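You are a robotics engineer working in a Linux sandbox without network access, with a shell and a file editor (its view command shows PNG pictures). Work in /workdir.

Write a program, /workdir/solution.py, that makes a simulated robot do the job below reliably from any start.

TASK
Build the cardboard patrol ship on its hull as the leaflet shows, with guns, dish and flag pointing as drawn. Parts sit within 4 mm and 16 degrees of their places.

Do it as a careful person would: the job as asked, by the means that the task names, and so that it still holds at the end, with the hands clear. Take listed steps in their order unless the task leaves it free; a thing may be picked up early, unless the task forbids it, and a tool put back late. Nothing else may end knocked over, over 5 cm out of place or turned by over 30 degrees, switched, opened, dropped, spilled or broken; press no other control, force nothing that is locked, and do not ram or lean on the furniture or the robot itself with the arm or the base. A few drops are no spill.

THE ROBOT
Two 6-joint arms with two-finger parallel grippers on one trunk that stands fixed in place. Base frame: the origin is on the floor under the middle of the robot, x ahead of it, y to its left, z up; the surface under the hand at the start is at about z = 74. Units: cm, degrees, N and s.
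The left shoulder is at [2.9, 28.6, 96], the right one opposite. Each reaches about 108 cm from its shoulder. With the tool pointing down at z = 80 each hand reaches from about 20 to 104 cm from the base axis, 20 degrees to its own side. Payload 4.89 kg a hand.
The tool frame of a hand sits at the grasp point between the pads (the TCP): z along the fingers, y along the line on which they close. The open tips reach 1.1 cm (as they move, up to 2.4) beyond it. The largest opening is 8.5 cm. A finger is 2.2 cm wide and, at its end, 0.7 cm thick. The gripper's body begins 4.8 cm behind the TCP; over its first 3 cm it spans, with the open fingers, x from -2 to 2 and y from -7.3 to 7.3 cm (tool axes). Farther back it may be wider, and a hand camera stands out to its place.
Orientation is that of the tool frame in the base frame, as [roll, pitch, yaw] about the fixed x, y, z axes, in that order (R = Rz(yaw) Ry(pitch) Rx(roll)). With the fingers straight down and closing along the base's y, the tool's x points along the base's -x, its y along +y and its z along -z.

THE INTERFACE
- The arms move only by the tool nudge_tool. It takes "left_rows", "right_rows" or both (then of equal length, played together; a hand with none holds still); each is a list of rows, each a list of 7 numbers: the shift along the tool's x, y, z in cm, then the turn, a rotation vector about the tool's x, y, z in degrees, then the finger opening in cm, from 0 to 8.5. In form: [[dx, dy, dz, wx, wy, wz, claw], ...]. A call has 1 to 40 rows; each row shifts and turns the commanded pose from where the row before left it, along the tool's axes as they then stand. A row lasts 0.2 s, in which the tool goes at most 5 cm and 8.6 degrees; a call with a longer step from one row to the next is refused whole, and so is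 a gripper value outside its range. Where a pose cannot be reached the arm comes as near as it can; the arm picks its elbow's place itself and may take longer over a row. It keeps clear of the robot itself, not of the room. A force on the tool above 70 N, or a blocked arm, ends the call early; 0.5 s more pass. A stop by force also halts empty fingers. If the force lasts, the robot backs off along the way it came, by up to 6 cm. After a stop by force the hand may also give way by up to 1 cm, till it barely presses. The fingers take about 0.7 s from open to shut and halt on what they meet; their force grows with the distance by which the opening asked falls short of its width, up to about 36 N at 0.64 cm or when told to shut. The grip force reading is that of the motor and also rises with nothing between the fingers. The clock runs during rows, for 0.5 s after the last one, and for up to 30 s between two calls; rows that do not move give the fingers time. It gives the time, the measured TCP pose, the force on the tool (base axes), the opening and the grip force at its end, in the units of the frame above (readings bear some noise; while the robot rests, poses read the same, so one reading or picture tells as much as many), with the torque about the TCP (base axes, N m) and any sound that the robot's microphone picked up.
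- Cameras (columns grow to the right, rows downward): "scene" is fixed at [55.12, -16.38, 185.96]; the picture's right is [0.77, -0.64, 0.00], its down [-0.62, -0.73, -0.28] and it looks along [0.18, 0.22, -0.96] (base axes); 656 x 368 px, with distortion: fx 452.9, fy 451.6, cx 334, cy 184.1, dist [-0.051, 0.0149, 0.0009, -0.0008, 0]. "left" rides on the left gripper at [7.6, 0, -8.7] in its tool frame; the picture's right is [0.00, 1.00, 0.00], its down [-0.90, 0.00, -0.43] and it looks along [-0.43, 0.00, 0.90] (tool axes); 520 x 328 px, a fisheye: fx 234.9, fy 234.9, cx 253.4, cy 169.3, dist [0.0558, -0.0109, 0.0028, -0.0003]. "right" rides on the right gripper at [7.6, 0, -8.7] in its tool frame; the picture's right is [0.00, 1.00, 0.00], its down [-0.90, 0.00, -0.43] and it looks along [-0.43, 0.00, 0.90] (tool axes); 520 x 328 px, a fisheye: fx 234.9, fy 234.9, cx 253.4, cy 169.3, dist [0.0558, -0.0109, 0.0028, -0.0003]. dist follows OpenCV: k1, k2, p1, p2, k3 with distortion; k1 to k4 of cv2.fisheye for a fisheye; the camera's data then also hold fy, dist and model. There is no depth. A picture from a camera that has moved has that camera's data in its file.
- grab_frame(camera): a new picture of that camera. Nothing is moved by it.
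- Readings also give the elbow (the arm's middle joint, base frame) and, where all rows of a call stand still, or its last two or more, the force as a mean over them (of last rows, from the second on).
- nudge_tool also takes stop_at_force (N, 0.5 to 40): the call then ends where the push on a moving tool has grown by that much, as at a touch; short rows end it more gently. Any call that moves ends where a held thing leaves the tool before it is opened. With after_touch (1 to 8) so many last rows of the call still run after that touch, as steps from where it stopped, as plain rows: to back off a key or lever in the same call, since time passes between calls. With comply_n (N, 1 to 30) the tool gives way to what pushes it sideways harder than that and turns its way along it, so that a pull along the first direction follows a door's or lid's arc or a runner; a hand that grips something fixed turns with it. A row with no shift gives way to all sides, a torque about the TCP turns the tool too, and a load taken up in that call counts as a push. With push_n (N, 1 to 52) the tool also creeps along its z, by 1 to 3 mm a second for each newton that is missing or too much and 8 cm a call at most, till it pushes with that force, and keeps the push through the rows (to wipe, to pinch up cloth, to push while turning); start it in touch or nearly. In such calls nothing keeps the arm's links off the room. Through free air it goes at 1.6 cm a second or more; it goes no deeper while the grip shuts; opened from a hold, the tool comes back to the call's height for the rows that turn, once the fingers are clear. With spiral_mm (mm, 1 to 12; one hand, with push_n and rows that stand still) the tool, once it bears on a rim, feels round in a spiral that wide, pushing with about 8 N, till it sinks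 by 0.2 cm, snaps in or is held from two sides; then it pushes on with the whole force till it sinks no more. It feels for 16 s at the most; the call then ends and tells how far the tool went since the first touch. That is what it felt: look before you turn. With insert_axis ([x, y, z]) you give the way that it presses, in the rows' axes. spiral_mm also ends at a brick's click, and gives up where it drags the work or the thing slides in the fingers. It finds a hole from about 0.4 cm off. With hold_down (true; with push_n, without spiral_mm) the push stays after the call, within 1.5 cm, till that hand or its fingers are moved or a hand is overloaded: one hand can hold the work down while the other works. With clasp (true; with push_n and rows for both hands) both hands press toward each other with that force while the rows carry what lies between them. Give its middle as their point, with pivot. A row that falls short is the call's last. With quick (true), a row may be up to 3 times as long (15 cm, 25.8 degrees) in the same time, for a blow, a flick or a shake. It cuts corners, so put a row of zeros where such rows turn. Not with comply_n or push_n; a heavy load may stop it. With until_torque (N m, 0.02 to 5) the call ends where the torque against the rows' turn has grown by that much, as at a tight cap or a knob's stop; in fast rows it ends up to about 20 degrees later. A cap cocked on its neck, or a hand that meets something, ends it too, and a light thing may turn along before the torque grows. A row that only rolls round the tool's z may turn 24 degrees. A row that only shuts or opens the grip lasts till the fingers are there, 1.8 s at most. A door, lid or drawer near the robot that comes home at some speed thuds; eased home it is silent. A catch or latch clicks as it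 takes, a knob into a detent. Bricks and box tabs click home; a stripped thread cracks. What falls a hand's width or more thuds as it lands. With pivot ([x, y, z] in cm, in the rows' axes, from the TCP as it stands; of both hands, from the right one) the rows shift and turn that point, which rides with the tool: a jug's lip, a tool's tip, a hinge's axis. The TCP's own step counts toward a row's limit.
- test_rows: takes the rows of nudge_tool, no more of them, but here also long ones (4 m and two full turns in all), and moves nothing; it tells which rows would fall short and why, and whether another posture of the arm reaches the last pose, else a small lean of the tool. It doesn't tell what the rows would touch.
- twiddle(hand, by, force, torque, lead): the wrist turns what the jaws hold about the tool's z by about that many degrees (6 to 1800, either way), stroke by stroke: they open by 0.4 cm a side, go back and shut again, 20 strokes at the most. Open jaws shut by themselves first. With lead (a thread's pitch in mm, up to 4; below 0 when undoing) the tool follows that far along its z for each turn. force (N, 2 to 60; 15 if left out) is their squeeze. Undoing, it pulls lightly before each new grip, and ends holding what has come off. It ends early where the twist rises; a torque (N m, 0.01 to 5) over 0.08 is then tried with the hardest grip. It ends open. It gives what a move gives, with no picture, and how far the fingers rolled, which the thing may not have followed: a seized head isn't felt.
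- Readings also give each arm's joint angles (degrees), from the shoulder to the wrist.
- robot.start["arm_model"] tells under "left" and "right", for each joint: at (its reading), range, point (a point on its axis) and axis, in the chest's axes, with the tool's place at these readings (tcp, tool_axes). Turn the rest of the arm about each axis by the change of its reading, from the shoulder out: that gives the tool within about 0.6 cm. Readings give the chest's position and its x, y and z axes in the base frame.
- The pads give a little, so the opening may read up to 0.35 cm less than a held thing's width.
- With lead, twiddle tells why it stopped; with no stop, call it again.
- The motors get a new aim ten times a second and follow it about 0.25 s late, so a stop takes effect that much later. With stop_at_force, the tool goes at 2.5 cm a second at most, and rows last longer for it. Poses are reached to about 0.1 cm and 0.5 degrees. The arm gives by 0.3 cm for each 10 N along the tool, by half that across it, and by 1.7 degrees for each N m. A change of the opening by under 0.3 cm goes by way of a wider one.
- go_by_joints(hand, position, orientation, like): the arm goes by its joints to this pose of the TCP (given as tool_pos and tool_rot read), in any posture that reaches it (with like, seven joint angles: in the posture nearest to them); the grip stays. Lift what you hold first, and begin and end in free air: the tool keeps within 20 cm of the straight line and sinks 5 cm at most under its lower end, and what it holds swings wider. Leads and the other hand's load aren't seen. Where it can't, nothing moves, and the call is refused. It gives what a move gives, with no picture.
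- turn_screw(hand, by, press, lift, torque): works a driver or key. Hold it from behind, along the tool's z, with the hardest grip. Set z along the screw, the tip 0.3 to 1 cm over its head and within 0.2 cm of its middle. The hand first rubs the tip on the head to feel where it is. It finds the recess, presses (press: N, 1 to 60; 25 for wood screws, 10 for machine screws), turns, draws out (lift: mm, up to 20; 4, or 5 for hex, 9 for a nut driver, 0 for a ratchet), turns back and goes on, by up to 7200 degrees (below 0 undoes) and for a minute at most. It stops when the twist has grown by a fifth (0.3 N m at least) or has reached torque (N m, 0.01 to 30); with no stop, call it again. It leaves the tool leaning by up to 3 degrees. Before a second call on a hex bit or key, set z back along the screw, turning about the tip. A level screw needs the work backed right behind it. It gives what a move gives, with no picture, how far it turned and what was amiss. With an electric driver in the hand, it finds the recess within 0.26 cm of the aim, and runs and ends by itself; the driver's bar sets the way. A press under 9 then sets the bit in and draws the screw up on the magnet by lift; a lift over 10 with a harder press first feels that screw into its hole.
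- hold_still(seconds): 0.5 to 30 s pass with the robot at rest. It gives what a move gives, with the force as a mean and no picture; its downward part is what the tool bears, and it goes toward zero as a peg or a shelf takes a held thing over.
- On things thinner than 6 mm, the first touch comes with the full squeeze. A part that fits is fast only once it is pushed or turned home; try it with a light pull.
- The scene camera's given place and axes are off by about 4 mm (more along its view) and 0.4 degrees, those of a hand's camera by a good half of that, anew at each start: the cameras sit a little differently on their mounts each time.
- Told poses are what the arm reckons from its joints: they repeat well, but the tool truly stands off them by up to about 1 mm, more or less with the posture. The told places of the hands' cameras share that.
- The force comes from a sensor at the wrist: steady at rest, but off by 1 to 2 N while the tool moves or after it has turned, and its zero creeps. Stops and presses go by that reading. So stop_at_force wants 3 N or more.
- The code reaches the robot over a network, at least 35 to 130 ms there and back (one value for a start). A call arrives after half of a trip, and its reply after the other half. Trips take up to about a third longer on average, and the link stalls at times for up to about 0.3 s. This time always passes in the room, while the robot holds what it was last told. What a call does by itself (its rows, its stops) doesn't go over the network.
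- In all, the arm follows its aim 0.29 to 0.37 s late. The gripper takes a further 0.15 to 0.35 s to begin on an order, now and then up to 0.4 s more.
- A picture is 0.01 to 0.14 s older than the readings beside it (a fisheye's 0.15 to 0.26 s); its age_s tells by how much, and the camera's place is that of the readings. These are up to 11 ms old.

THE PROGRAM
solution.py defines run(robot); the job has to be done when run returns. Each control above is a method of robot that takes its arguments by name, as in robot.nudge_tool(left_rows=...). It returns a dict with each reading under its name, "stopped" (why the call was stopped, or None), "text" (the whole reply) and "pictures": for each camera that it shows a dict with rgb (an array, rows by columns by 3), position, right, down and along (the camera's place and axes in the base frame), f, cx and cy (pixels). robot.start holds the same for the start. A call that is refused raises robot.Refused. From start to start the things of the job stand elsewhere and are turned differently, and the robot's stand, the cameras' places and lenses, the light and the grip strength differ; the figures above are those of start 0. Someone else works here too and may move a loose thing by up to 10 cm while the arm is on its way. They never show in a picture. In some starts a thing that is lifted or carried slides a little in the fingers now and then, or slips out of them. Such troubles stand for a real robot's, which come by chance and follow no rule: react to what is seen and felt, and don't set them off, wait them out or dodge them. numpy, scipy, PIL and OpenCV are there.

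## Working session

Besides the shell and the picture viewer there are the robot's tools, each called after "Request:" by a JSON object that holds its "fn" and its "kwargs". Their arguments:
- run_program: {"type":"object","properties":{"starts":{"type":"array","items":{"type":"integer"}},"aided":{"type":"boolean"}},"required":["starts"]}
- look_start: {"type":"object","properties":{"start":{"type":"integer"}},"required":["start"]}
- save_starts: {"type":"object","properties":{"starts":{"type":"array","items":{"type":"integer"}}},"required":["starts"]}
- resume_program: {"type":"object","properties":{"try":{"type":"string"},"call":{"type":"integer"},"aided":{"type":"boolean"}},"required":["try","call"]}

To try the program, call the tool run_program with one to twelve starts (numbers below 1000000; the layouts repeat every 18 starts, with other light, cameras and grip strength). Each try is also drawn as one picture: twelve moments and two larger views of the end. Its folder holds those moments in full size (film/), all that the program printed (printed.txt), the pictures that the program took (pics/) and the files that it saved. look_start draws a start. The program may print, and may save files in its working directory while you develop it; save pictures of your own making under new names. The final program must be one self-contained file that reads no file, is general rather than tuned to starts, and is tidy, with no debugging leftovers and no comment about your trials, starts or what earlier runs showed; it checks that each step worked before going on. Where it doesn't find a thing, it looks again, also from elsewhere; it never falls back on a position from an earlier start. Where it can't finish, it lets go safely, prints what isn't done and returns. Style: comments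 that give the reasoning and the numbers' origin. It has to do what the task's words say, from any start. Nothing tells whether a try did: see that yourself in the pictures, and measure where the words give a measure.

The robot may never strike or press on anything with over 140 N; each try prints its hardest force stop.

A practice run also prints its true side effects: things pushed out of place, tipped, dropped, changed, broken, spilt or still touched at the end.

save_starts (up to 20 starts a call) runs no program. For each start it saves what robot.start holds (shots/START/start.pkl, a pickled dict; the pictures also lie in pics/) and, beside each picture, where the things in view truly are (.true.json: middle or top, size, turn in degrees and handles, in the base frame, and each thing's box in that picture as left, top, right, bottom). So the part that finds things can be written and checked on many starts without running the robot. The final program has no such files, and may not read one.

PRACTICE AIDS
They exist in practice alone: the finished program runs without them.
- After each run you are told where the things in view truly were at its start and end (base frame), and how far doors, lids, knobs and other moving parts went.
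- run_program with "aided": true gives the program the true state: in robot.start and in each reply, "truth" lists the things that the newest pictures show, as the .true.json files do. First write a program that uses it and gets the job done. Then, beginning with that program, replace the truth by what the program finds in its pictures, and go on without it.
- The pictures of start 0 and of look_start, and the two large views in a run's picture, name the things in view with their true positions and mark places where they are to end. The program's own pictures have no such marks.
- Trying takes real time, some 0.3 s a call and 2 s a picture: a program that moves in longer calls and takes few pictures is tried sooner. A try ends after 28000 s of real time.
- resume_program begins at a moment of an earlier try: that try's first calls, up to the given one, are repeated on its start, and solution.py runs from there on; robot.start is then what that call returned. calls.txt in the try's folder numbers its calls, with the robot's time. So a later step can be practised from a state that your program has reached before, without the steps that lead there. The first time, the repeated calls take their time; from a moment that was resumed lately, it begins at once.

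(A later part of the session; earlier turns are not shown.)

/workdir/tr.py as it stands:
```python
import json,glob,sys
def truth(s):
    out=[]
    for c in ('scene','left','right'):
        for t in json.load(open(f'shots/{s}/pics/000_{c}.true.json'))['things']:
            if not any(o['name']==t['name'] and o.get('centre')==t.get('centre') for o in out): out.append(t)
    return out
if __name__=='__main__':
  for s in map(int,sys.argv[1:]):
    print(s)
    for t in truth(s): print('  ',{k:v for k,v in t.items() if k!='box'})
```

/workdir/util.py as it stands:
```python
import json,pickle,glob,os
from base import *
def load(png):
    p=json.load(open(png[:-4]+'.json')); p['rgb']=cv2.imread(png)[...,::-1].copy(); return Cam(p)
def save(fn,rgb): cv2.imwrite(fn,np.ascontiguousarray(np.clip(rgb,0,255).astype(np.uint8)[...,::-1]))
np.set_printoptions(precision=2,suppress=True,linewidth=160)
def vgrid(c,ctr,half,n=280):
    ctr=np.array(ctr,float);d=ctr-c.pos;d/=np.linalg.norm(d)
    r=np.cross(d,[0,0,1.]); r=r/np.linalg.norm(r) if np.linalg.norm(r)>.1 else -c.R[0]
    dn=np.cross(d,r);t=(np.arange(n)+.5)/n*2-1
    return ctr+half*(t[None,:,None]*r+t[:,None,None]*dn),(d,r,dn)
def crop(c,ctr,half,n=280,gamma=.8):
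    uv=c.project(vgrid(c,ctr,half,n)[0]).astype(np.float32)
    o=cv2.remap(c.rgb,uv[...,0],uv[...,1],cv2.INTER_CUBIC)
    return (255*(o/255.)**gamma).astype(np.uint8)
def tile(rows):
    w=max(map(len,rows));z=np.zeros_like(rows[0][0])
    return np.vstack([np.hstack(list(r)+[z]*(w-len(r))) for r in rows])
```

```bash
cd /workdir; ls; ls src; cat mk.sh s.sh
```

```text
__pycache__
base.py
cfg.py
dev.py
dims.py
ed.py
exp1.py
exp2.py
exp3.py
exp4.py
final.py
final_v1.py
final_v2.py
fitdims.py
geom0.py
hooks.py
l.sh
leaf.py
lg.py
mk.sh
ph.py
pics
plan_photo.py
rs.sh
runs
s.sh
shots
solution.py
src
src_v1
src_v2
src_v3
src_v4
src_v5
start0
t1.py
t2.py
t3.py
t4.py
tdet.py
tdet2.py
tmp
tplan.py
tr.py
util.py
a_geom.py
b_kit.py
c_view.py
d_fit.py
e0_mat.py
e1_find.py
e2_cloud.py
f_arm.py
g_bench.py
h_rig.py
i_scout.py
j_build.py
#!/bin/bash
# usage: mk.sh [extra files]  -> solution.py with DEV lines kept
cat src/*.py "$@" > solution.py; python -m py_compile solution.py
#!/bin/bash
for d in runs/$1_start*; do echo -n "== ${d#*start}: "; grep -E "STEP.*RELAY|TROUBLE|FAILED|PRACTICEDROP|All parts|Not mounted|Traceback|GONE|SEEK|Warning" $d/printed.txt | sed -E 's/ lean ([0-9]+)\.[0-9]+/ l\1/; s/ cost.*//; s/STEP //; s/RELAY //; s/TROUBLE it has slipped.*/SLIP/; s/TROUBLE it is not where it was/MOVED/; s/PRACTICEDROP/PD/; s/ +/ /g; s/(SEEK [a-z ]+-?[0-9.]+).*/\1/; s/All parts are mounted./OK/' | tr '\n' ';'; echo; done
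```

```bash
cd /workdir; sed -n 1560,1900p solution.py
```

```text
            miss = untwist(inverse(hand.aim) @ hand.tool)
            shift, turn = apart(hand.aim, hand.tool)
            hand.aim = hand.aim @ twist(miss * np.repeat([1 if shift > 0.2 else 0.4,
                                                          1 if turn > 0.9 else 0.2], 3))
            stopped = stopped or ("out of reach" if shift > 1.2 else None)
        if stopped:
            raise Trouble(f"a move ended early: {stopped}")

    def park(self, hand):
        """High up and off to the hand's own side."""
        rest = tool_pose([42, 60 * hand.side, self.bench.table + 36])
        if apart(hand.aim, rest)[0] > 1:
            self.follow({hand: self.bench.route(hand, rest)})

    def travel(self, hand, goal, opening=None):
        """Go there over everything that stands in between, with the other arm out of the way."""
        self.park(self.hands[hand is self.hands[0]])
        if opening is not None:
            roomy = self.bench.raised(hand, hand.aim, np.linspace(hand.opening, opening, 5), 0.5)
            if roomy is not hand.aim:
                self.glide(hand, roomy, 3.0)
            hand.asked = opening
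        self.follow({hand: self.bench.route(hand, goal)})

    def glide(self, hand, goal, step=1.0, **options):
        self.follow({hand: hand.path(hand.aim, goal, step)}, **options)

    def fingers(self, hand, opening):
        hand.asked = float(np.clip(opening, 0, WIDE))
        self.play({hand: [hand.aim] * 3})

    def look(self, hand):
        return View(self.robot.grab_frame(camera=hand.name)["pictures"][hand.name], hand)


# ---------------------------------------------------------------------------
# Finding things
# ---------------------------------------------------------------------------


class Scout(Rig):
    """Finds out what stands where."""

    def __init__(self, robot):
        super().__init__(robot)
        self.refuted = []       # finds that a closer look did not bear out

    def look_from(self, goals):
        """Both hands go to their goals, side by side, and take a picture each."""
        bench = self.bench
        self.follow({hand: bench.route(hand, bench.raised(hand, goal, [hand.opening], 2.0))
                     for hand, goal in zip(self.hands, goals)})
        return [self.look(hand) for hand in self.hands]

    def look_round(self, point, back, hand=None):
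        """Six pictures from all sides, with the fingers so far back from over the point."""
        bench, hand = self.bench, hand or self.hands[bool(point[1] < 0)]
        point = np.r_[max(point[0], NEAREST), point[1:]]
        opening = hand.asked if hand.load else WIDE
        heading, views = hand.posture(tool_pose(point))[0], []
        for roll in np.linspace(-150, 150, 6) * (1 if hand.posture(hand.aim)[2] < 0 else -1):
            goal = hand.leant_in(tool_pose(point, heading + roll) @ pose([back, 0, 0]))
            self.travel(hand, bench.raised(hand, goal, [WIDE, hand.opening], 2.0), opening)
            views.append(self.look(hand))
        return views

    def find_mat(self):
        """Look from 40 cm up: at the middle of the arms' reach, then nearer, then farther."""
        views, bench = [], self.bench
        for x in (62, 45, 78):
            for y in (-11, 11):
                views += self.look_from([tool_pose([x, y + 25 * hand.side, bench.table + 40])
                                         for hand in self.hands])
            bench.mat = find_mat(views, bench.table)
            if bench.mat is not None:
                return views
        raise Trouble("the cutting mat is not to be seen")

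    def sweep(self):
        """Pictures of the mat and all round it, from 25 cm up and some 14 cm apart."""
        views = []
        for row, x in enumerate((-35, -22.5, -10, 2.5, 15)):
            for y in (38, 22, 6) if row % 2 else (10, 26, 42):
                places = apply(self.bench.mat, [[x, y, 16], [x, y - 48, 16]])
                places[:, 0] = np.maximum(places[:, 0], NEAREST)
                views += self.look_from([hand.leant_in(tool_pose(place))
                                         for hand, place in zip(self.hands, places)])
        return views

    def area(self, margin):
        """What the sweep covers: the mat and the strip of table before it."""
        x, y = self.bench.mat[:2, 3]
        return x - 33 - margin, x + 18 + margin, y - 37 - margin, y + 37 + margin

    def find_ship(self, views):
        bench = self.bench
        found = EdgeVolume(views, self.area(28), bench.table, 0.5).search("hull", np.eye(4), 3, [])
        for hull in found:
            hull.shape = (bench.ship or hull).shape
            fit([(hull, best_views(hull.middle, views, [], 8))], leeway=(1, 1, 1, 0.1, 0.1, 5),
                widths=(5, 3, 2))
        return max(found, key=lambda hull: support(hull, best_views(hull.middle, views, [], 8)))

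    def balance(self, views):
        """Each camera's colour cast, from the mat's blue."""
        points = apply(self.bench.mat, plane_grid(-16, 16, -33, 33, 0, 1.0).reshape(-1, 3))
        for hand in self.hands:
            tints = [tint(view.sample(view.project(points)))[view.sees(points, [self.bench.ship])]
                     for view in views if view.hand is hand]
            hand.cast = np.median(np.vstack(tints), 0) - MAT_TINT

    def find_leaflet(self, views):
        """How far the leaflet stands off the mat's middle: the whitest 42 cm of its plane."""
        ys = np.arange(-36, 36, 0.25)
        points = apply(self.bench.mat, [(17.3 + z * math.tan(math.radians(30)), y, z)
                                        for y in ys for z in range(2, 16)])
        votes = count = 0
        for view in views:
            seen = view.sees(points, [self.bench.ship])
            tints = tint(view.sample(view.project(points))) - view.hand.cast
            # The wood and the wall behind it are tinted by 0.2 and more.
            votes, count = votes + seen * (np.hypot(*tints.T) < 0.12), count + seen
        white = (votes / (count + 0.5)).reshape(len(ys), -1).mean(1)
        return max(ys, key=lambda y: white[np.abs(ys - y) < 21].sum())

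    def follow_ship(self, views):
        """The hull stands loose, and each arm has it up to 0.1 cm elsewhere."""
        bench, ship = self.bench, self.bench.ship
        near, far = (ship.at(pose(ship.T[:3, 3], yaw_of(ship.T))) for _ in range(2))
        for attempt, widths in ((near, (2, 1.2, 0.9)), (far, (5, 3, 1.5, 0.9))):
            fit([(attempt, views)], bench.loose, (1, 1, 0.1, 0.02, 0.02, 5), widths)
        scores = [support(near, views, bench.loose), support(far, views, bench.loose) - 0.02]
        if max(scores) < 0.4:
            views = self.look_round(ship.T[:3, 3] + (ship.height + 14) * UP, 4, views[-1].hand)
            found = self.find_ship(views)
            fit([(found, views)], bench.loose, (1, 1, 1, 0.1, 0.1, 5))
            ship.T = max(found, ship, key=lambda hull: support(hull, views, bench.loose)).T
            raise Trouble("the hull is not where it was")
        # A single picture may show only the long sides, which leave the place along them open.
        if len(views) > 1:
            ship.T = (near, far)[np.argmax(scores)].T

    def calibrate(self, hand, views):
        """A camera sits some 2 mm and 0.2 degrees off its told place. Pictures from a hand
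        that has turned agree with each other only once that is corrected."""
        bench, turned = self.bench, []
        above = bench.ship.T[:3, 3] + [0, 0, DECK + 7]
        for yaw in (-110, 0, 110):
            self.travel(hand, tool_pose(above, hand.posture(tool_pose(above))[0] + yaw))
            turned.append(self.look(hand))
        things = [thing.at(pose([*thing.T[:2, 3], bench.table], yaw_of(thing.T)))
                  for thing in bench.things() if np.linalg.norm(thing.middle - above) < 30]
        views = [view for view in views if view.hand is hand]
        fit([(thing, best_views(thing.middle, views, [], 4) + turned) for thing in things], things,
            (1, 1, 0.1, 0.1, 0.1, 5), (5, 3, 2, 1.2, 0.9), calibrate=[hand])
        if min(support(things[0], [view]) for view in turned) < 0.45:
            raise Trouble("the pictures of the hull do not agree")

    def rate(self, parts, views, leeway, widths):
        """(score, part) for the parts, each fitted to the nearest views of one hand; best first."""
        bench, rated = self.bench, []
        for part in parts:
            near = best_views(part.middle, views, [bench.ship], 8)
            near = [view for view in near if view.hand is near[0].hand][:4]
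            fit([(part, near)], bench.things(), leeway, widths)
            doubt = sum(0.1 for old in self.refuted if old.name == part.name
                        and np.linalg.norm(old.middle - part.middle) < 1)
            score = likeness(part, near, bench.things()) - doubt
            rated.append((score - 0.5 * bench.oddness(part) if score > 0.3 else score, part))
        return sorted(rated, key=lambda pair: -pair[0])

    def on_table(self, names, views, area, tumbled=False):
        volume = EdgeVolume(views, area, self.bench.table, 0.2)
        parts = []
        for name in dict.fromkeys(names):
            for rest in rests(name)[:None if tumbled else 1]:
                count = 6 if tilt_of(rest) else 8 + 5 * names.count(name)
                parts += volume.search(name, rest, count, self.bench.things())
        rated = self.rate(parts, views, ON_TABLE, (2.5, 1.2))
        if tumbled:
            # A fallen part may also be propped on a neighbour.
            propped = [part.at(shifted(part.T, z * UP)) for _, part in rated[:6] for z in (0, 0.6)]
            rated += self.rate(propped, views, ANYHOW, (5, 3, 2, 1.2))
        return rated

    def anyhow(self, name, views, area):
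        parts = EdgeCloud(views, area, self.bench, 2 + 1.2 * SHAPES[name].radius).search(name, 60)
        return self.rate(parts, views, ANYHOW, (4, 2.5, 1.5, 0.9))

    def survey(self):
        """Find the mat, the hull and the parts, and calibrate both cameras on them."""
        bench = self.bench = Bench()
        high = self.find_mat()
        views = self.sweep()
        bench.ship = self.find_ship(high + views)
        bench.ship.T[2, 3] = bench.table
        fit([(bench.ship, views)], leeway=(1, 1, 0.01, 0.1, 0.1, 5), widths=(5, 3, 2, 1.2),
            calibrate=self.hands)
        self.balance(views)
        bench.leaflet_aside = self.find_leaflet(views)
        names = [step.name for step in LEAFLET]
        for score, part in self.on_table(names, views, self.area(15)):
            if score > 0.45 and part.name in names and part.gap(bench.loose, 0.1) > 0:
                names.remove(part.name)
                bench.loose.append(part)
        for hand in self.hands:
            self.calibrate(hand, views)

    def examine(self, part):
        """How a part really lies that is about there, or None if there is no such part."""
        bench, point = self.bench, part.middle
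        views = self.look_round([*point[:2], part.top + 4], 2)
        self.review(views, point)
        area = square(point, 2 * part.shape.radius + 2)
        rated = self.rate([part], views, ANYHOW, (4, 2.5, 1.5, 0.9))
        rated += self.anyhow(part.name, views, area)
        rated += self.on_table([part.name], views, area, tumbled=True)
        tries = [part for _, part in sorted(rated, key=lambda pair: -pair[0])[:8]]
        tries += lookalikes(tries[0])
        for attempt in tries:
            fit([(attempt, views)], bench.things(), ANYHOW, (3, 2, 1.2, 0.9))
        scores = [evidence(attempt, views, bench.things()) * math.exp(-3 * bench.oddness(attempt))
                  for attempt in tries]
        best = tries[np.argmax(scores)]
        if best.name == "tube bundle":
            rolled = [other for other in lookalikes(best) if other.T[:3, 1] @ best.T[:3, 1] > 0.9]
            best = min(rolled, key=lambda other: tilt_of(other.T))
        # Small parts show their tilt only to some 5 degrees; lying flat is the likelier.
        flat = best.at(pose(best.middle) @ tipping(best.T[:3, :3] @ nearest_rest(best)[2, :3])
                       @ pose(-best.middle) @ best.T)
        fit([(flat, views)], bench.things(), (1, 1, 1, 0.01, 0.01, 15))
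        if support(flat, views, bench.things()) > support(best, views, bench.things()) - 0.03:
            best = flat
        best.examined = True
        # Laid on some other part, a shape gets a likeness under 0.45 and an evidence under 50.
        alike = likeness(best, views, bench.things()) - 0.5 * bench.oddness(best)
        if alike > 0.5 or max(scores) > 110:
            return best
        self.refuted.append(part)
        return None

    def take_stock(self, part):
        """Add a part that is about there to what is known. Tells whether it is there."""
        part = self.examine(part)
        if part:
            self.bench.loose.append(part)
        return bool(part)

    def review(self, views, point):
        """Bring what is known round the point up to date: things get moved and knocked."""
        bench = self.bench
        if bench.ship.distance([point])[0] < 10:
            self.follow_ship(views)
        for part in [part for part in bench.loose if math.dist(part.middle[:2], point[:2]) < 18]:
            near = best_views(part.middle, views, [bench.ship], 4)
            if len(near) > 2:
                fit([(part, near)], bench.things(), (0.3, 0.3, 0.1, 0.1, 0.1, 5))
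                if support(part, near, bench.things()) < 0.35:
                    self.forget(part)

    def forget(self, part):
        """Strike a part from what is known, so that it is looked for anew."""
        self.bench.loose.remove(part)
        self.last_seen[part.name] = part.middle

    def sightings(self, name):
        """Rated finds: round where the part was last, on all the table, on the ship, under it."""
        bench, ship = self.bench, self.bench.ship
        low, high = 13, ship.height + 9

        def around(point, height):
            point, area = np.r_[point[:2], bench.table], square(point, 22)
            views = self.look_round(point + height * UP, 4)
            self.review(views, point)
            return self.on_table([name], views, area, tumbled=True) + self.anyhow(name, views, area)

        if name in self.last_seen:
            last = self.last_seen.pop(name)
            yield around(last, low)
            if ship.distance([last])[0] < 10:
                yield around(last, high)
        for hand in self.hands:
            self.park(hand)
        yield self.on_table([name], self.sweep(), self.area(20), tumbled=True)
        for x, y in ((-11, 0), (11, 0), (14, 12), (-14, 12), (-14, -12), (14, -12)):
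            yield around(apply(ship.T, [x, y, 0]), low if y else high)

    def seek(self, name):
        """Look for a part until a close look bears a find out. Tells whether one did."""
        for rated in self.sightings(name):
            rated.sort(key=lambda pair: -pair[0])
            for least in (0.32, 0.4, 0.4):
                if rated and rated[0][0] > least:
                    place = rated[0][1].middle
                    if self.take_stock(rated[0][1]):
                        return True
                    rated = [pair for pair in rated[1:] if math.dist(pair[1].middle, place) > 2]
        return False


# ---------------------------------------------------------------------------
# Building
# ---------------------------------------------------------------------------


class Builder(Scout):
    """Takes the parts to their places."""

    def __init__(self, robot):
        super().__init__(robot)
        self.unfound = Counter()        # vain searches, by the part's name

    def overhead(self, hand, T, opening):
        """A pose beside T from which the camera looks straight down past it."""
        aside = (T - T @ hand.mount)[:3, 3] * [1, 1, 0]
        for share in (1.0, 0.6, 0.3):
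            P = shifted(T, share * aside)
            if hand.reaches(P) and self.bench.raised(hand, P, [opening], 1.2) is P:
                return P
        return hand.drawn_in(shifted(T, 2 * UP))

    def pick(self, part, take):
        """Come down on the part in three stages, looking at it after each, and grip it."""
        bench, hand, grip, views = self.bench, take.hand, take.grip, []
        aslant = take.standoff[:2].any()
        hover = take.standoff if aslant else (part.height + 1) * UP

        def tool_at(shift):
            return shifted(part.T @ grip.T, shift)

        def confirm(least):
            view = self.look(hand)
            if Edges(part, view, bench.things()).share > 0.3:
                views.append(view)
                refit(part, views, bench.things(), (1, 1, 0.1 if views[1:] else 0.01, 0.1, 0.1, 15))
                if likeness(part, [view], bench.things()) < least:
                    raise Trouble("it is not where it was")

        lookout = self.overhead(hand, tool_at(take.standoff + 1.5 * UP), take.opening)
        self.travel(hand, lookout, take.opening)
        retreat = None
```

```bash
cd /workdir && sed -n 1900,2210p solution.py
```

```text
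        retreat = None
        try:
            # The nearer the hand, the deeper the part lies in its shade.
            confirm(0.3 if part.examined else 0.5)
            self.travel(hand, tool_at(hover))
            confirm(0.25 if part.examined else 0.35)
            if not part.examined and self.may_be_reversed(part, views):
                raise Trouble("it may point the other way")
            retreat = hand.aim
            self.glide(hand, tool_at(0), 0.5, stop_at_force=8)
            confirm(0.2)
            self.fingers(hand, 0 if grip.rough else grip.width - SQUEEZE)
            # The pads give by up to 0.35 cm.
            if hand.is_empty or not grip.rough and abs(hand.opening - grip.width) > 0.35:
                self.fingers(hand, take.opening)
                raise Trouble("the fingers did not shut on it")
        except Trouble:
            self.forget(part)
            if retreat is not None:
                self.glide(hand, retreat)
            raise
        # The pads turn the part square to them and bring it to their middle.
        tips = pose([0, 0, tip_reach(grip.width)])
        off = untwist(inverse(hand.tool @ tips) @ tool_at(0) @ tips) * [1, 0, 1, 0, 1, 0]
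        hand.load = part.at(tips @ twist(off) @ inverse(grip.held @ tips))
        bench.loose.remove(part)
        if aslant:
            self.glide(hand, retreat)

    def may_be_reversed(self, part, views):
        """From afar, some parts look much the same either way round."""
        if PERIOD[part.name] < 360:
            return False
        middle = pose(part.shape.middle)
        other = part.at(part.T @ middle @ pose(yaw=180) @ inverse(middle))
        others = [thing for thing in self.bench.things() if thing is not part]
        fit([(other, views)], others)
        return support(other, views, others) > support(part, views, others) - 0.02

    def look_with_load(self, hand):
        """A picture past the held part, in which it is also checked that the part has not slid."""
        view, axes = self.look(hand), hand.tool[:3, :3]
        held = hand.load.at(hand.tool @ hand.load.T)

        def fitted(sinkings, leeway):
            tries = [held.at(shifted(held.T, -sunk * UP)) for sunk in sinkings]
            for attempt in tries:
                fit([(attempt, [view])], (), leeway, (3, 2, 1.2, 0.9), axes)
            scores = [support(attempt, [view]) for attempt in tries]
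            return max(scores), tries[np.argmax(scores)]

        # It may sit as it did, have sunk, or have twisted. A freer fit always does a little
        # better, so it is believed only where it does so clearly.
        fits = [fitted([0], (0.005, 0.1, 0.005, 0.1, 0.1, 0.1)),
                fitted([0, 0.5, 1], (0.005, 0.1, 0.5, 0.1, 0.1, 0.1)),
                fitted([0, 0.5, 1], (0.5, 0.1, 0.5, 0.1, 15, 0.1))]
        case = np.argmax([score - 0.1 * k for k, (score, _) in enumerate(fits)])
        score, seen = fits[case]
        if score > 0.25:
            hand.load.T = inverse(hand.tool) @ seen.T
        if score < 0.25 or case == 2:
            raise Trouble("it has slid in the fingers")
        view.covers.append(seen)
        return view

    def lay(self, plan):
        """Set the held part down on the table, and see how it has come to lie."""
        bench, hand = self.bench, plan.take.hand
        down = plan.goal @ inverse(hand.load.T)
        tips = apply(down, hand_bulk(round(hand.opening + 0.5, 1)).corners)[:, 2].min()
        down = shifted(down, max(0, bench.table + 0.1 - tips) * UP)
        self.travel(hand, shifted(down, 3 * UP))
        self.play({hand: hand.path(hand.aim, down, 0.15)}, stop_at_force=4)
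        part = self.let_go(hand, plan.opening).at(plan.goal)
        self.take_stock(part)

    def let_go(self, hand, opening):
        part, hand.load = hand.load.at(hand.tool @ hand.load.T), None
        self.last_seen[part.name] = part.middle
        self.fingers(hand, max(opening, hand.opening + 0.5))
        self.glide(hand, shifted(hand.aim, (part.height + 1.5) * UP))
        return part

    def empty_hands(self):
        """Set down what a hand still holds after some trouble."""
        for hand in [hand for hand in self.hands if hand.load]:
            self.fingers(hand, hand.asked)      # by now they have shut, if it has gone
            held, T = hand.load.at(hand.tool @ hand.load.T), inverse(hand.load.T)
            take = Take(0, hand, Grip(0, T, T, hand.opening, True), None, None)
            spots = free_spots(self.bench, self.hands, held)
            plans = (plan_setting_down(self.bench, held, take, spots, rest)
                     for rest in sorted(rests(held.name), key=lambda R: -R[2, :3] @ held.T[2, :3]))
            as_it_hangs = shifted(held.T, spots[0] - [*held.middle[:2], held.corners[:, 2].min()])
            self.lay(next(filter(None, plans), Plan(0, take, as_it_hangs, hand.opening + 1)))

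    def parent(self, step):
        return next(thing for thing in (self.bench.ship, *self.bench.on_ship())
                    if thing.name == step.parent)

    def sight_seat(self, hand, step, turn):
        """Bring the held part over its seat, looking twice on the way. Gives the seat's pose."""
        ship, views = self.bench.ship, []
        for height in (6, step.depth + 1):
            T = shifted(self.parent(step).T @ step.seat @ turn @ inverse(hand.load.T), height * UP)
            self.travel(hand, T if views else self.overhead(hand, T, hand.opening))
            views.append(self.look_with_load(hand))
            self.follow_ship(views)
        parent = self.parent(step)
        level = (parent.T @ step.seat)[2, 3] - ship.T[2, 3] + self.bench.table
        if parent is not ship:
            # Parts have some play on their pegs, and it adds up toward the masthead.
            fit([(parent, views)], [ship], (0.05, 0.05, 0.02, 0.02, 0.02, 1), (1.5, 0.9))
        seat = parent.T @ step.seat
        # The parts' sizes tell the height, but for the arm's own error of up to 0.1 cm.
        seat[2, 3] = np.clip(seat[2, 3], level - 0.1, level + 0.1)
        return seat

    def probe(self, hand, T, depth):
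        """Lower the part just past the taper of its peg, toward the tool pose T.

        The arm gives, so a miss presses with about 13 N. Gives None if the part went
        on freely, else the way to which it wants to go (zero: nothing tells).
        """
        above, below = (shifted(T, (depth + z) * UP) for z in (0.25, -0.4))
        for _ in range(2):
            self.glide(hand, above, 0.5)
            if np.linalg.norm((hand.tool - above)[:2, 3]) < 0.08:
                break
        hand.tare, moment = hand.force, hand.moment
        self.play({hand: hand.path(hand.aim, below, 0.15) + [below] * 2})
        force, moment = hand.force - hand.tare, hand.moment - moment
        if force[2] < 2.5:
            return None
        if hand.load.name == "tube bundle":
            # Its flat ends meet the slot's rim squarely; the torque tells which end does.
            lever = np.cross(force, moment) / (force @ force) * [1, 1, 0]
            if np.linalg.norm(lever) > 1.2:
                along = (T @ hand.load.T)[:3, 1]
                return -along * np.sign(along @ lever)
        on_taper = hand.tool[2, 3] - below[2, 3] < 0.34 and np.hypot(*force[:2]) > 0.25 * force[2]
        return unit(force * [1, 1, 0]) * on_taper

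    def ease_home(self, hand, T):
        """Lower the part the rest of the way. Tells whether it met its seat, at about T.

        Steps of 0.35 cm keep the push under 12 N, the last ones of 0.12 cm under 6 N. After
        each the hand gives way to the peg: the arm bends by 0.015 cm for each newton from the
        side. A push is needed, since the mast platform tips until the mast is pressed onto it.
        """
        for _ in range(12):
            push, over = hand.force - hand.tare, hand.tool[2, 3] - T[2, 3]
            if over < -0.3 or (over < 0.2 and push[2] > 2):
                break
            T = shifted(T, np.clip(0.015 * push, -0.1, 0.1) * [1, 1, 0])
            aimed = hand.aim[2, 3] - T[2, 3]
            goal = shifted(T, max(over - 0.35, min(aimed - 0.12, 0.05)) * UP)
            self.play({hand: hand.path(hand.aim, goal, 0.2) + [goal] * 2})
        return abs(over) < 0.3

    def insert(self, step, plan):
        """Bring the held part onto its pegs, let go, and look at how it sits."""
        bench, hand = self.bench, plan.take.hand
        turn = pose(yaw=yaw_of(inverse(self.parent(step).T @ step.seat) @ plan.goal))
        # A peg's taper leads in from 0.18 cm off, so the tries are 0.2 cm apart.
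        for x, y in ((0, 0), (0, 0), (0.2, 0), (-0.2, 0), (0, 0.2), (0, -0.2)):
            seat = self.sight_seat(hand, step, turn)
            aside = apply(pose(yaw=yaw_and_lean(hand.aim)[0]), [x, y, 0])
            T = shifted(seat @ turn @ inverse(hand.load.T), aside)
            for _ in range(4):
                way = self.probe(hand, T, step.depth)
                if way is None or not way.any():
                    break
                T = shifted(T, 0.08 * way)
            if way is None:
                break
            self.glide(hand, shifted(T, (step.depth + 1) * UP))
        else:
            raise Trouble("it does not go on")
        home = self.ease_home(hand, T)
        part = self.let_go(hand, plan.opening).at(seat)
        views = [self.look(hand)]
        fit([(part, views)], bench.things(), (0.1, 0.1, 0.1, 1, 1, 5))
        # One picture does if it has the part within about half of what is allowed.
        if home and apart(part.T, seat)[0] < 0.22 and support(part, views, bench.things()) > 0.38:
            bench.loose.append(part.at(seat))
        else:
            self.take_stock(part)

    def accept(self, number):
        """Count the step as done if a part has been seen to sit in its place."""
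        bench, step = self.bench, LEAFLET[number]
        seat = self.parent(step).T @ step.seat
        for part in bench.named(step.name):
            shift, turn = misplacement(part, seat)
            if shift < 0.3 and turn < 10:       # the task allows 0.4 cm and 16 degrees
                bench.loose.remove(part)
                bench.mounted[number] = part.at(inverse(bench.ship.T) @ seat)
                bench.rebuild_ship()
                return True
        return False

    def find_missing(self, wanted):
        """Parts whose place is unknown are looked for at once, lest the hand meet them."""
        bench = self.bench
        for name in dict.fromkeys([wanted, *PINCHES]):
            due = sum(step.name == name for k, step in enumerate(LEAFLET) if k not in bench.mounted)
            while len(bench.named(name)) < due and self.unfound[name] < (
                    2 if name == wanted and not bench.named(name) else 1):
                self.unfound[name] += not self.seek(name)
        bench.stray = False

    def advance(self, step):
        """Mount the part, or else make one move that brings that nearer."""
        bench, seat = self.bench, self.parent(step).T @ step.seat
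        part = min(bench.named(step.name), key=lambda p: np.linalg.norm(p.middle - seat[:3, 3]))
        direct = plan_mounting(bench, self.hands, part, seat)
        plan = direct or plan_relay(bench, self.hands, part, seat)
        if not plan:
            part, plan = plan_making_room(bench, self.hands, part)
        if not plan:
            self.forget(part)
            raise OutOfReach("no hand can get at it")
        try:
            self.pick(part, plan.take)
            if direct:
                self.insert(step, plan)
            else:
                self.lay(plan)
        except Trouble:
            bench.failed.append(plan.take)
            raise

    def mount(self, number):
        """A part that falls on its back takes four rounds; there is room for three such falls."""
        step, self.bench.failed, unreached = LEAFLET[number], [], 0
        for _ in range(14):
            try:
                self.empty_hands()
                self.find_missing(step.name)
                if not self.bench.named(step.name):
                    break
                if self.accept(number):
                    return
                self.advance(step)
                if self.accept(number):
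                    return
            except Trouble as trouble:
                print(f"{step.name}: {trouble}")
                unreached += isinstance(trouble, OutOfReach)
                if unreached == 2:
                    raise
        lack = "mounted" if self.bench.named(step.name) else "found"
        raise Trouble(f"the {step.name} could not be {lack}")

    def inspect(self):
        """Look the whole ship over. What is not seen in its place counts as undone again."""
        bench, ship = self.bench, self.bench.ship
        hand, views = self.hands[bool(ship.middle[1] < 0)], []
        for x in (-9, 10):
            views += self.look_round(apply(ship.T, [x, 0, ship.height + 2.5]), 3, hand)
        self.follow_ship(views)
        for number in sorted(bench.mounted, reverse=True):
            part = bench.mounted[number].at(ship.T @ bench.mounted[number].T)
            fit([(part, views)], [ship], (0.05, 0.05, 0.05, 0.5, 0.5, 3), (1.5, 0.9))
            # A part that bears another is largely hidden by it, and needs no further proof.
            bears = any(LEAFLET[k].parent == part.name for k in bench.mounted)
            if not bears and support(part, views, [ship]) < 0.35:
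                del bench.mounted[number]
                bench.rebuild_ship()
                self.take_stock(part)

    def build(self):
        """Survey, build and inspect; after a setback in any of them, go on from there."""
        surveyed = False
        for _ in range(4):
            try:
                if not surveyed:
                    self.survey()
                    surveyed = True
                for number in range(len(LEAFLET)):
                    if number not in self.bench.mounted:
                        self.mount(number)
                self.inspect()
                if len(self.bench.mounted) == len(LEAFLET):
                    return
            except (Trouble, ValueError, IndexError, cv2.error) as trouble:
                # Pictures that leave a fit nothing to work on are a setback like any other.
                print(f"Setback: {trouble}")
                self.stand_clear()

    def stand_clear(self):
        """Set down what is held and take both hands away, as far as that can be done."""
        parking = [functools.partial(self.park, hand) for hand in self.hands]
        for action in (self.empty_hands, *parking):
            try:
                action()
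            except Trouble as trouble:
                print(f"While standing clear: {trouble}")


def run(robot):
    builder = Builder(robot)
    try:
        builder.build()
    finally:
        builder.stand_clear()
        undone = [step.name for k, step in enumerate(LEAFLET) if k not in builder.bench.mounted]
        print("Not mounted: " + ", ".join(undone) if undone else "All parts are mounted.")
```

```bash
cd /workdir && cat dev.py hooks.py; ls runs/025_start78/pics | grep png | head -130 | tr '\n' ' '; cat runs/025_start78/pics/$(ls runs/025_start78/pics | grep json | sed -n 5p)
```

```text
import json,pickle,glob,os,sys,time
os.environ.setdefault('OPENBLAS_NUM_THREADS','1')
for _f in sorted(glob.glob('/workdir/src/*.py')): exec(compile(open(_f).read(),_f,'exec'))
from util import save,tile
from tr import truth
def loadpic(png):
    p=json.load(open(png[:-4]+'.json')); p['rgb']=cv2.imread(png)[...,::-1].copy(); return p
def survey(s):
    st,log=pickle.load(open(sorted(glob.glob(f'/workdir/runs/*_start{s}/survey.pkl'))[-1],'rb'))
    H={n:Hand(n,st) for n in('left','right')};V=[]
    for k,p,rep in log: H[k].read(rep);V.append(View(p,H[k]))
    return H,V
def log(*a): print(*[('%.2f'%x if isinstance(x,(float,np.floating)) else x) for x in a])
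def diff(A,B):
    d=untwist(inverse(A)@B);return '[%.2f %.2f %.2f|%.1f %.1f %.1f]'%(*d[:3],*np.degrees(d[3:]))
def rundir(n):
    n=str(n);return glob.glob('/workdir/runs/%03d_start%s'%(int(n.split('_')[0]),n.split('_')[1] if '_' in n else '*'))[0]
def loadrun(n,state=0,lo=0,hi=1e9):
    d=rundir(n);S=pickle.load(open(f'{d}/state_{state}.pkl','rb'));t=lambda p:p and Thing(p[0],SHAPES[p[0]],p[1])
    H={}
    for h in S['hands']:
        x=Hand.__new__(Hand);x.__dict__.update(h);H[x.name]=x
    B=Bench();B.table=S['table'];B.mat=S['mat'];B.ship=t(('hull',S['ship']));B.loose=[t(p) for p in S['loose']];B.mounted=dict(zip(S.get('keys',range(20)),map(t,S['mounted'])));B.rebuild_ship()
    V={};f=open(d+'/views.pkl','rb')
    while True:
        try:r=pickle.load(f)
        except EOFError:break
        h=H[r['hand']];h.tool,h.opening,ld=r['tools'][h.name]
        if not lo<=r['call']<=hi: continue
        v=View({**r['pic'],'rgb':cv2.imdecode(r['pic']['rgb'],1)},h);v.tool=h.tool;v.opening=h.opening;v.load=t(ld);v.tools=r['tools'];V[r['call']]=v
    return H,B,V
def overlay(v,things,ctr=None,half=None,S=2,others=(),gamma=.7):
    im=255*(np.clip(v.rgb,0,255)/255)**gamma;o=np.zeros(2)
    if ctr is not None:
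        o=np.rint(v.project(np.array(ctr,float))-half);im=cv2.warpAffine(im,np.array([[1,0,-o[0]],[0,1,-o[1]]]),(2*half,2*half))
    im=cv2.resize(im,None,fx=S,fy=S,interpolation=cv2.INTER_CUBIC)
    for th in things:
        e=Edges(th,v,others)
        for u in (v.project(apply(th.T,e.points))-o+.5)*S:
            if 0<=u[0]<im.shape[1] and 0<=u[1]<im.shape[0]: im[int(u[1]):int(u[1])+1+(S>3),int(u[0]):int(u[0])+1+(S>3)]=(255,0,0)
    return im
def offline(n,state,lo,hi):
    H,B,V=loadrun(n,state,lo,hi);b=Builder.__new__(Builder);b.bench=B;b.hands=[H['left'],H['right']];b.last_seen={};b.refuted=[];b.unfound=Counter()
    for h in b.hands:h.load=None
    V=list(V.values());b.look_round=lambda *a,**k:V
    return b,B,V


# ---- development hooks ----
import pickle,time,sys
np.set_printoptions(precision=2,suppress=True,linewidth=200)
CALLS=[0,0.0]
def log(*a): print('%4d'%CALLS[0],*[('%.2f'%x if isinstance(x,(float,np.floating)) else x) for x in a],flush=True)
def diff(A,B):
    d=untwist(inverse(A)@B);return '[%.2f %.2f %.2f|%.1f %.1f %.1f]'%(*d[:3],*np.degrees(d[3:]))
class Counting:
    def __init__(s,r): s.r=r;s.start=r.start;s.Refused=r.Refused
    def __getattr__(s,n):
        def f(**k):
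            CALLS[0]+=1;rep=getattr(s.r,n)(**k);CALLS[1]=rep.get('clock',CALLS[1])
            extra={a:b for a,b in rep.items() if not a.startswith(('left_','right_','chest','left j','right j')) and not a.startswith('stopped in') and a not in('text','pictures','stopped','clock','taken','truth')}
            if extra: log('   extra',extra)
            if n=='grab_frame': s.pic=rep['pictures'][k['camera']]
            return rep
        return f
def dump(b,tag):
    if tag in DUMPED: return
    DUMPED.append(tag)
    t=lambda p:p and (p.name,p.T)
    pickle.dump(dict(calls=CALLS[0],table=b.bench.table,mat=b.bench.mat,aside=b.bench.leaflet_aside,ship=b.bench.ship.T,loose=[t(p) for p in b.bench.loose],mounted=[t(p) for p in b.bench.mounted.values()],keys=list(b.bench.mounted),
       hands=[{**h.__dict__,'load':t(h.load)} for h in b.hands]),open('state_%s.pkl'%tag,'wb'))
    log('CHECKPOINT',tag,'clock',CALLS[1],'cpu',time.process_time(),'MB',__import__('resource').getrusage(0).ru_maxrss//1024)
def restore(robot,fn):
    d=pickle.load(open(fn,'rb'));b=Builder.__new__(Builder);b.robot=robot;B=b.bench=Bench();t=lambda p:p and Thing(p[0],SHAPES[p[0]],p[1])
    CALLS[0]=d['calls'];B.table=d['table'];B.mat=d['mat'];B.leaflet_aside=d.get('aside',0);B.ship=t(('hull',d['ship']));B.loose=[t(p) for p in d['loose']];B.mounted=dict(zip(d.get('keys',range(20)),map(t,d['mounted'])));B.rebuild_ship()
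    b.hands=[];b.last_seen={};b.refuted=[];b.unfound=Counter()
    for h in d['hands']:
        H=Hand.__new__(Hand);H.__dict__.update(h);H.load=t(H.load);b.hands.append(H)
    return b
_look=Rig.look
def look(s,hand):
    v=_look(s,hand)
    with open('views.pkl','ab') as f: pickle.dump(dict(call=CALLS[0],hand=hand.name,pic={**s.robot.pic,'rgb':cv2.imencode('.png',s.robot.pic['rgb'])[1]},tools={h.name:(h.tool,h.opening,h.load and (h.load.name,h.load.T)) for h in s.hands}),f)
    return v
Rig.look=look
_mount=Builder.mount
def mount(s,n):
    if n>=UNTIL or n in SKIP or LEAFLET[n].parent not in ['hull']+[p.name for p in s.bench.mounted.values()]: return
    dump(s,n)
    try:_mount(s,n)
    except Trouble as e:
        log('FAILED',e)
        if not RESUME and not PRACTICE: raise
        SKIP.append(n)
SKIP=[];PRACTICE=False;DUMPED=[]
DROP=[];UNTIL=20;RNG=np.random.default_rng();OVER=0.5
_insert=Builder.insert
def insert(s,step,plan):
    # practice drop of my own: open the fingers somewhere on the way
    k=[i for i,x in enumerate(LEAFLET) if x is step][0]
    if k in DROP:
        DROP.remove(k);h=plan.take.hand;T=plan.goal@inverse(h.load.T);over=RNG.random()<OVER
        d=apply(pose(yaw=yaw_of(s.bench.ship.T)),[RNG.uniform(-6,6),RNG.uniform(-4.5,4.5) if over else RNG.choice([-1,1])*RNG.uniform(5,12),RNG.uniform(2,6) if over else 6])
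        if not over: P=h.path(h.aim,T,1);T=P[int(len(P)*RNG.random()**1.3)];d=[0,0,max((plan.goal@inverse(h.load.T))[2,3]+6,84.5)-T[2,3]]
        T=s.bench.raised(h,h.drawn_in(shifted(T,d)@pose(pitch=RNG.normal()*8,roll=RNG.normal()*5)),[h.opening+1],1.5);s.travel(h,T);a=h.asked;ld=h.load;h.load=None
        log('PRACTICEDROP',apply(inverse(s.bench.ship.T),T[:3,3]));s.fingers(h,a+1.6);h.load=ld;s.fingers(h,a)
    _insert(s,step,plan)
Builder.insert=insert
Builder.mount=mount
_inspect=Builder.inspect
def inspect(s):
    dump(s,20)
    if UNTIL==20:_inspect(s)
    else: raise KeyboardInterrupt
Builder.inspect=inspect
_run=run
RESUME=None
def run(robot):
    global Builder
    robot=Counting(robot)
    if RESUME:
        b=restore(robot,RESUME);b.survey=lambda:None;Builder=lambda r:b
    try: _run(robot)
    except KeyboardInterrupt: pass
    except Exception:
        import traceback;traceback.print_exc(file=sys.stdout)
    print('\n'*3000)
000_left.png 000_right.png 000_scene.png 002_left.png 003_right.png 006_left.png 007_right.png 009_left.png 010_right.png 013_left.png 014_right.png 016_left.png 017_right.png 020_left.png 021_right.png 023_left.png 024_right.png 026_left.png 028_right.png 030_left.png 031_right.png 034_left.png 035_right.png 037_left.png 038_right.png 040_left.png 041_right.png 044_left.png 045_right.png 047_left.png 048_right.png 050_left.png 051_right.png 054_left.png 055_right.png 057_left.png 058_right.png 062_left.png 065_left.png 068_left.png 072_left.png 073_right.png 076_left.png 077_right.png 079_left.png 080_right.png 083_left.png 084_right.png 086_left.png 087_right.png 089_left.png 090_right.png 093_left.png 094_right.png 096_left.png 097_right.png 099_left.png 100_right.png 103_left.png 104_right.png 106_left.png 107_right.png 109_left.png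 110_right.png 113_left.png 114_right.png 116_left.png 117_right.png 119_left.png 120_right.png 123_left.png 124_right.png 126_left.png 127_right.png 131_left.png 134_left.png 136_left.png 140_left.png 141_right.png 143_left.png 144_right.png 147_left.png 148_right.png 150_left.png 151_right.png 153_left.png 154_right.png 156_left.png 157_right.png 160_left.png 161_right.png 163_left.png 164_right.png 166_left.png 167_right.png 169_left.png 170_right.png 172_left.png 173_right.png 176_left.png 177_right.png 179_left.png 180_right.png 182_left.png 183_right.png 185_left.png 186_right.png 188_left.png 189_right.png 192_left.png 193_right.png 197_left.png 199_left.png 201_left.png 205_left.png 206_right.png 208_left.png 209_right.png 211_left.png 212_right.png 215_left.png 216_right.png 218_left.png 219_right.png 221_left.png 222_right.png 224_left.png 225_right.png 227_left.png 228_right.png {"position": [54.45, -36.11, 122.65], "right": [-0.0026, 1.0, 0.0005], "down": [0.9042, 0.0021, 0.4272], "along": [0.4272, 0.0015, -0.9042], "f": 234.9, "cx": 253.4, "cy": 169.3, "fy": 234.9, "dist": [0.0558, -0.0109, 0.0028, -0.0003], "model": "fisheye", "age_s": 0.244}
```

```bash
cd /workdir && python - <<'E'
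import cv2,numpy as np,json
d='runs/025_start78/pics/'
fs=['062','065','068','131','134','136','197','199','201']
ims=[cv2.imread(d+f+'_left.png') for f in fs]
for f in fs: j=json.load(open(d+f+'_left.json'));print(f,j['position'],j['right'],j['age_s'])
cv2.imwrite('tmp/c78.png',np.vstack([np.hstack(ims[i:i+3]) for i in (0,3,6)]))
E
sed -n 100,260p runs/025_start78/calls.txt | awk '{printf "%s:%s:%s ",$1,$2,substr($4,1,1)}'; ls shots | tr '\n' ' '; cat runs/022_start74/printed.txt
```

```text
062 [65.63, 23.88, 95.86] [0.8587, -0.5125, -0.0001] 0.202
065 [54.29, 18.81, 95.84] [0.191, 0.9816, 0.0032] 0.204
068 [62.91, 9.87, 95.84] [-0.9875, -0.1576, 0.0007] 0.183
131 [65.67, 23.85, 95.85] [0.8594, -0.5113, -0.0025] 0.194
134 [54.34, 18.83, 95.83] [0.1867, 0.9824, 0.0007] 0.186
136 [62.96, 9.91, 95.82] [-0.9873, -0.1584, 0.0027] 0.202
197 [65.7, 23.97, 95.83] [0.858, -0.5135, -0.003] 0.2
199 [54.34, 18.92, 95.88] [0.1886, 0.982, -0.0001] 0.206
201 [62.91, 9.99, 95.88] [-0.9879, -0.1551, 0.0022] 0.208
100:136.7:g 101:136.8:g 102:139.1:n 103:139.2:g 104:139.3:g 105:141.4:n 106:141.5:g 107:141.6:g 108:143.9:n 109:144.0:g 110:144.1:g 111:167.6:n 112:172.6:n 113:172.7:g 114:176.8:n 115:176.9:g 116:181.1:n 117:181.1:g 118:188.2:n 119:192.4:n 120:192.4:g 121:192.5:g 122:195.4:n 123:195.5:g 124:195.5:g 125:200.6:n 126:200.6:g 127:200.7:g 128:203.2:n 129:203.3:g 130:203.4:g 131:205.9:n 132:206.0:g 133:206.1:g 134:208.5:n 135:208.5:g 136:208.6:g 137:211.2:n 138:211.2:g 139:211.3:g 140:213.9:n 141:213.9:g 142:214.0:g 143:216.3:n 144:216.4:g 145:216.5:g 146:218.6:n 147:218.7:g 148:218.8:g 149:221.3:n 150:221.4:g 151:221.5:g 152:223.8:n 153:223.9:g 154:224.0:g 155:226.5:n 156:226.6:g 157:226.7:g 158:229.2:n 159:229.3:g 160:229.4:g 161:231.9:n 162:232.0:g 163:232.0:g 164:234.2:n 165:234.3:g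 166:234.3:g 167:236.9:n 168:237.0:g 169:237.0:g 170:260.3:n 171:265.0:n 172:265.1:g 173:269.2:n 174:269.3:g 175:273.9:n 176:273.9:g 177:280.9:n 178:285.0:n 179:285.1:g 180:285.2:g 181:288.0:n 182:288.1:g 183:288.2:g 184:293.0:n 185:293.1:g 186:293.1:g 187:295.7:n 188:295.8:g 189:295.9:g 190:298.4:n 191:298.5:g 192:298.6:g 193:300.9:n 194:301.0:g 195:301.0:g 196:303.6:n 197:303.7:g 198:303.8:g 199:305.9:n 200:306.0:g 201:306.1:g 202:308.0:n 203:308.2:g 204:308.3:g 205:310.8:n 206:310.9:g 207:311.0:g 208:313.1:n 209:313.2:g 210:313.3:g 211:315.6:n 212:315.7:g 213:315.8:g 214:318.3:n 215:318.4:g 216:318.4:g 217:321.0:n 218:321.1:g 219:321.1:g 220:323.5:n 221:323.6:g 222:323.6:g 223:326.2:n 224:326.3:g 225:326.3:g 226:328.5:n 227:328.6:g 228:328.6:g 229:353.4:n 230:358.4:n 231:358.4:g 232:363.0:n 233:363.1:g 234:367.7:n 235:367.7:g 236:374.9:n 237:381.4:n 238:381.5:g 239:386.1:n 240:386.1:g 241:390.3:n 242:390.4:g 243:399.1:n 244:405.4:n 245:405.5:g 246:407.9:n 247:408.0:g 248:410.4:n 249:410.4:g 250:412.7:n 251:416.6:n 252:416.7:g 253:423.0:n 254:423.1:g 255:426.1:n 256:426.1:g 257:429.1:n 258:429.2:g 259:432.1:n 260:432.2:g 0 1 10 11 12 13 14 15 16 17 2 3 4 5 6 7 8 9 Setback: the pictures of the hull do not agree
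All parts are mounted.
```

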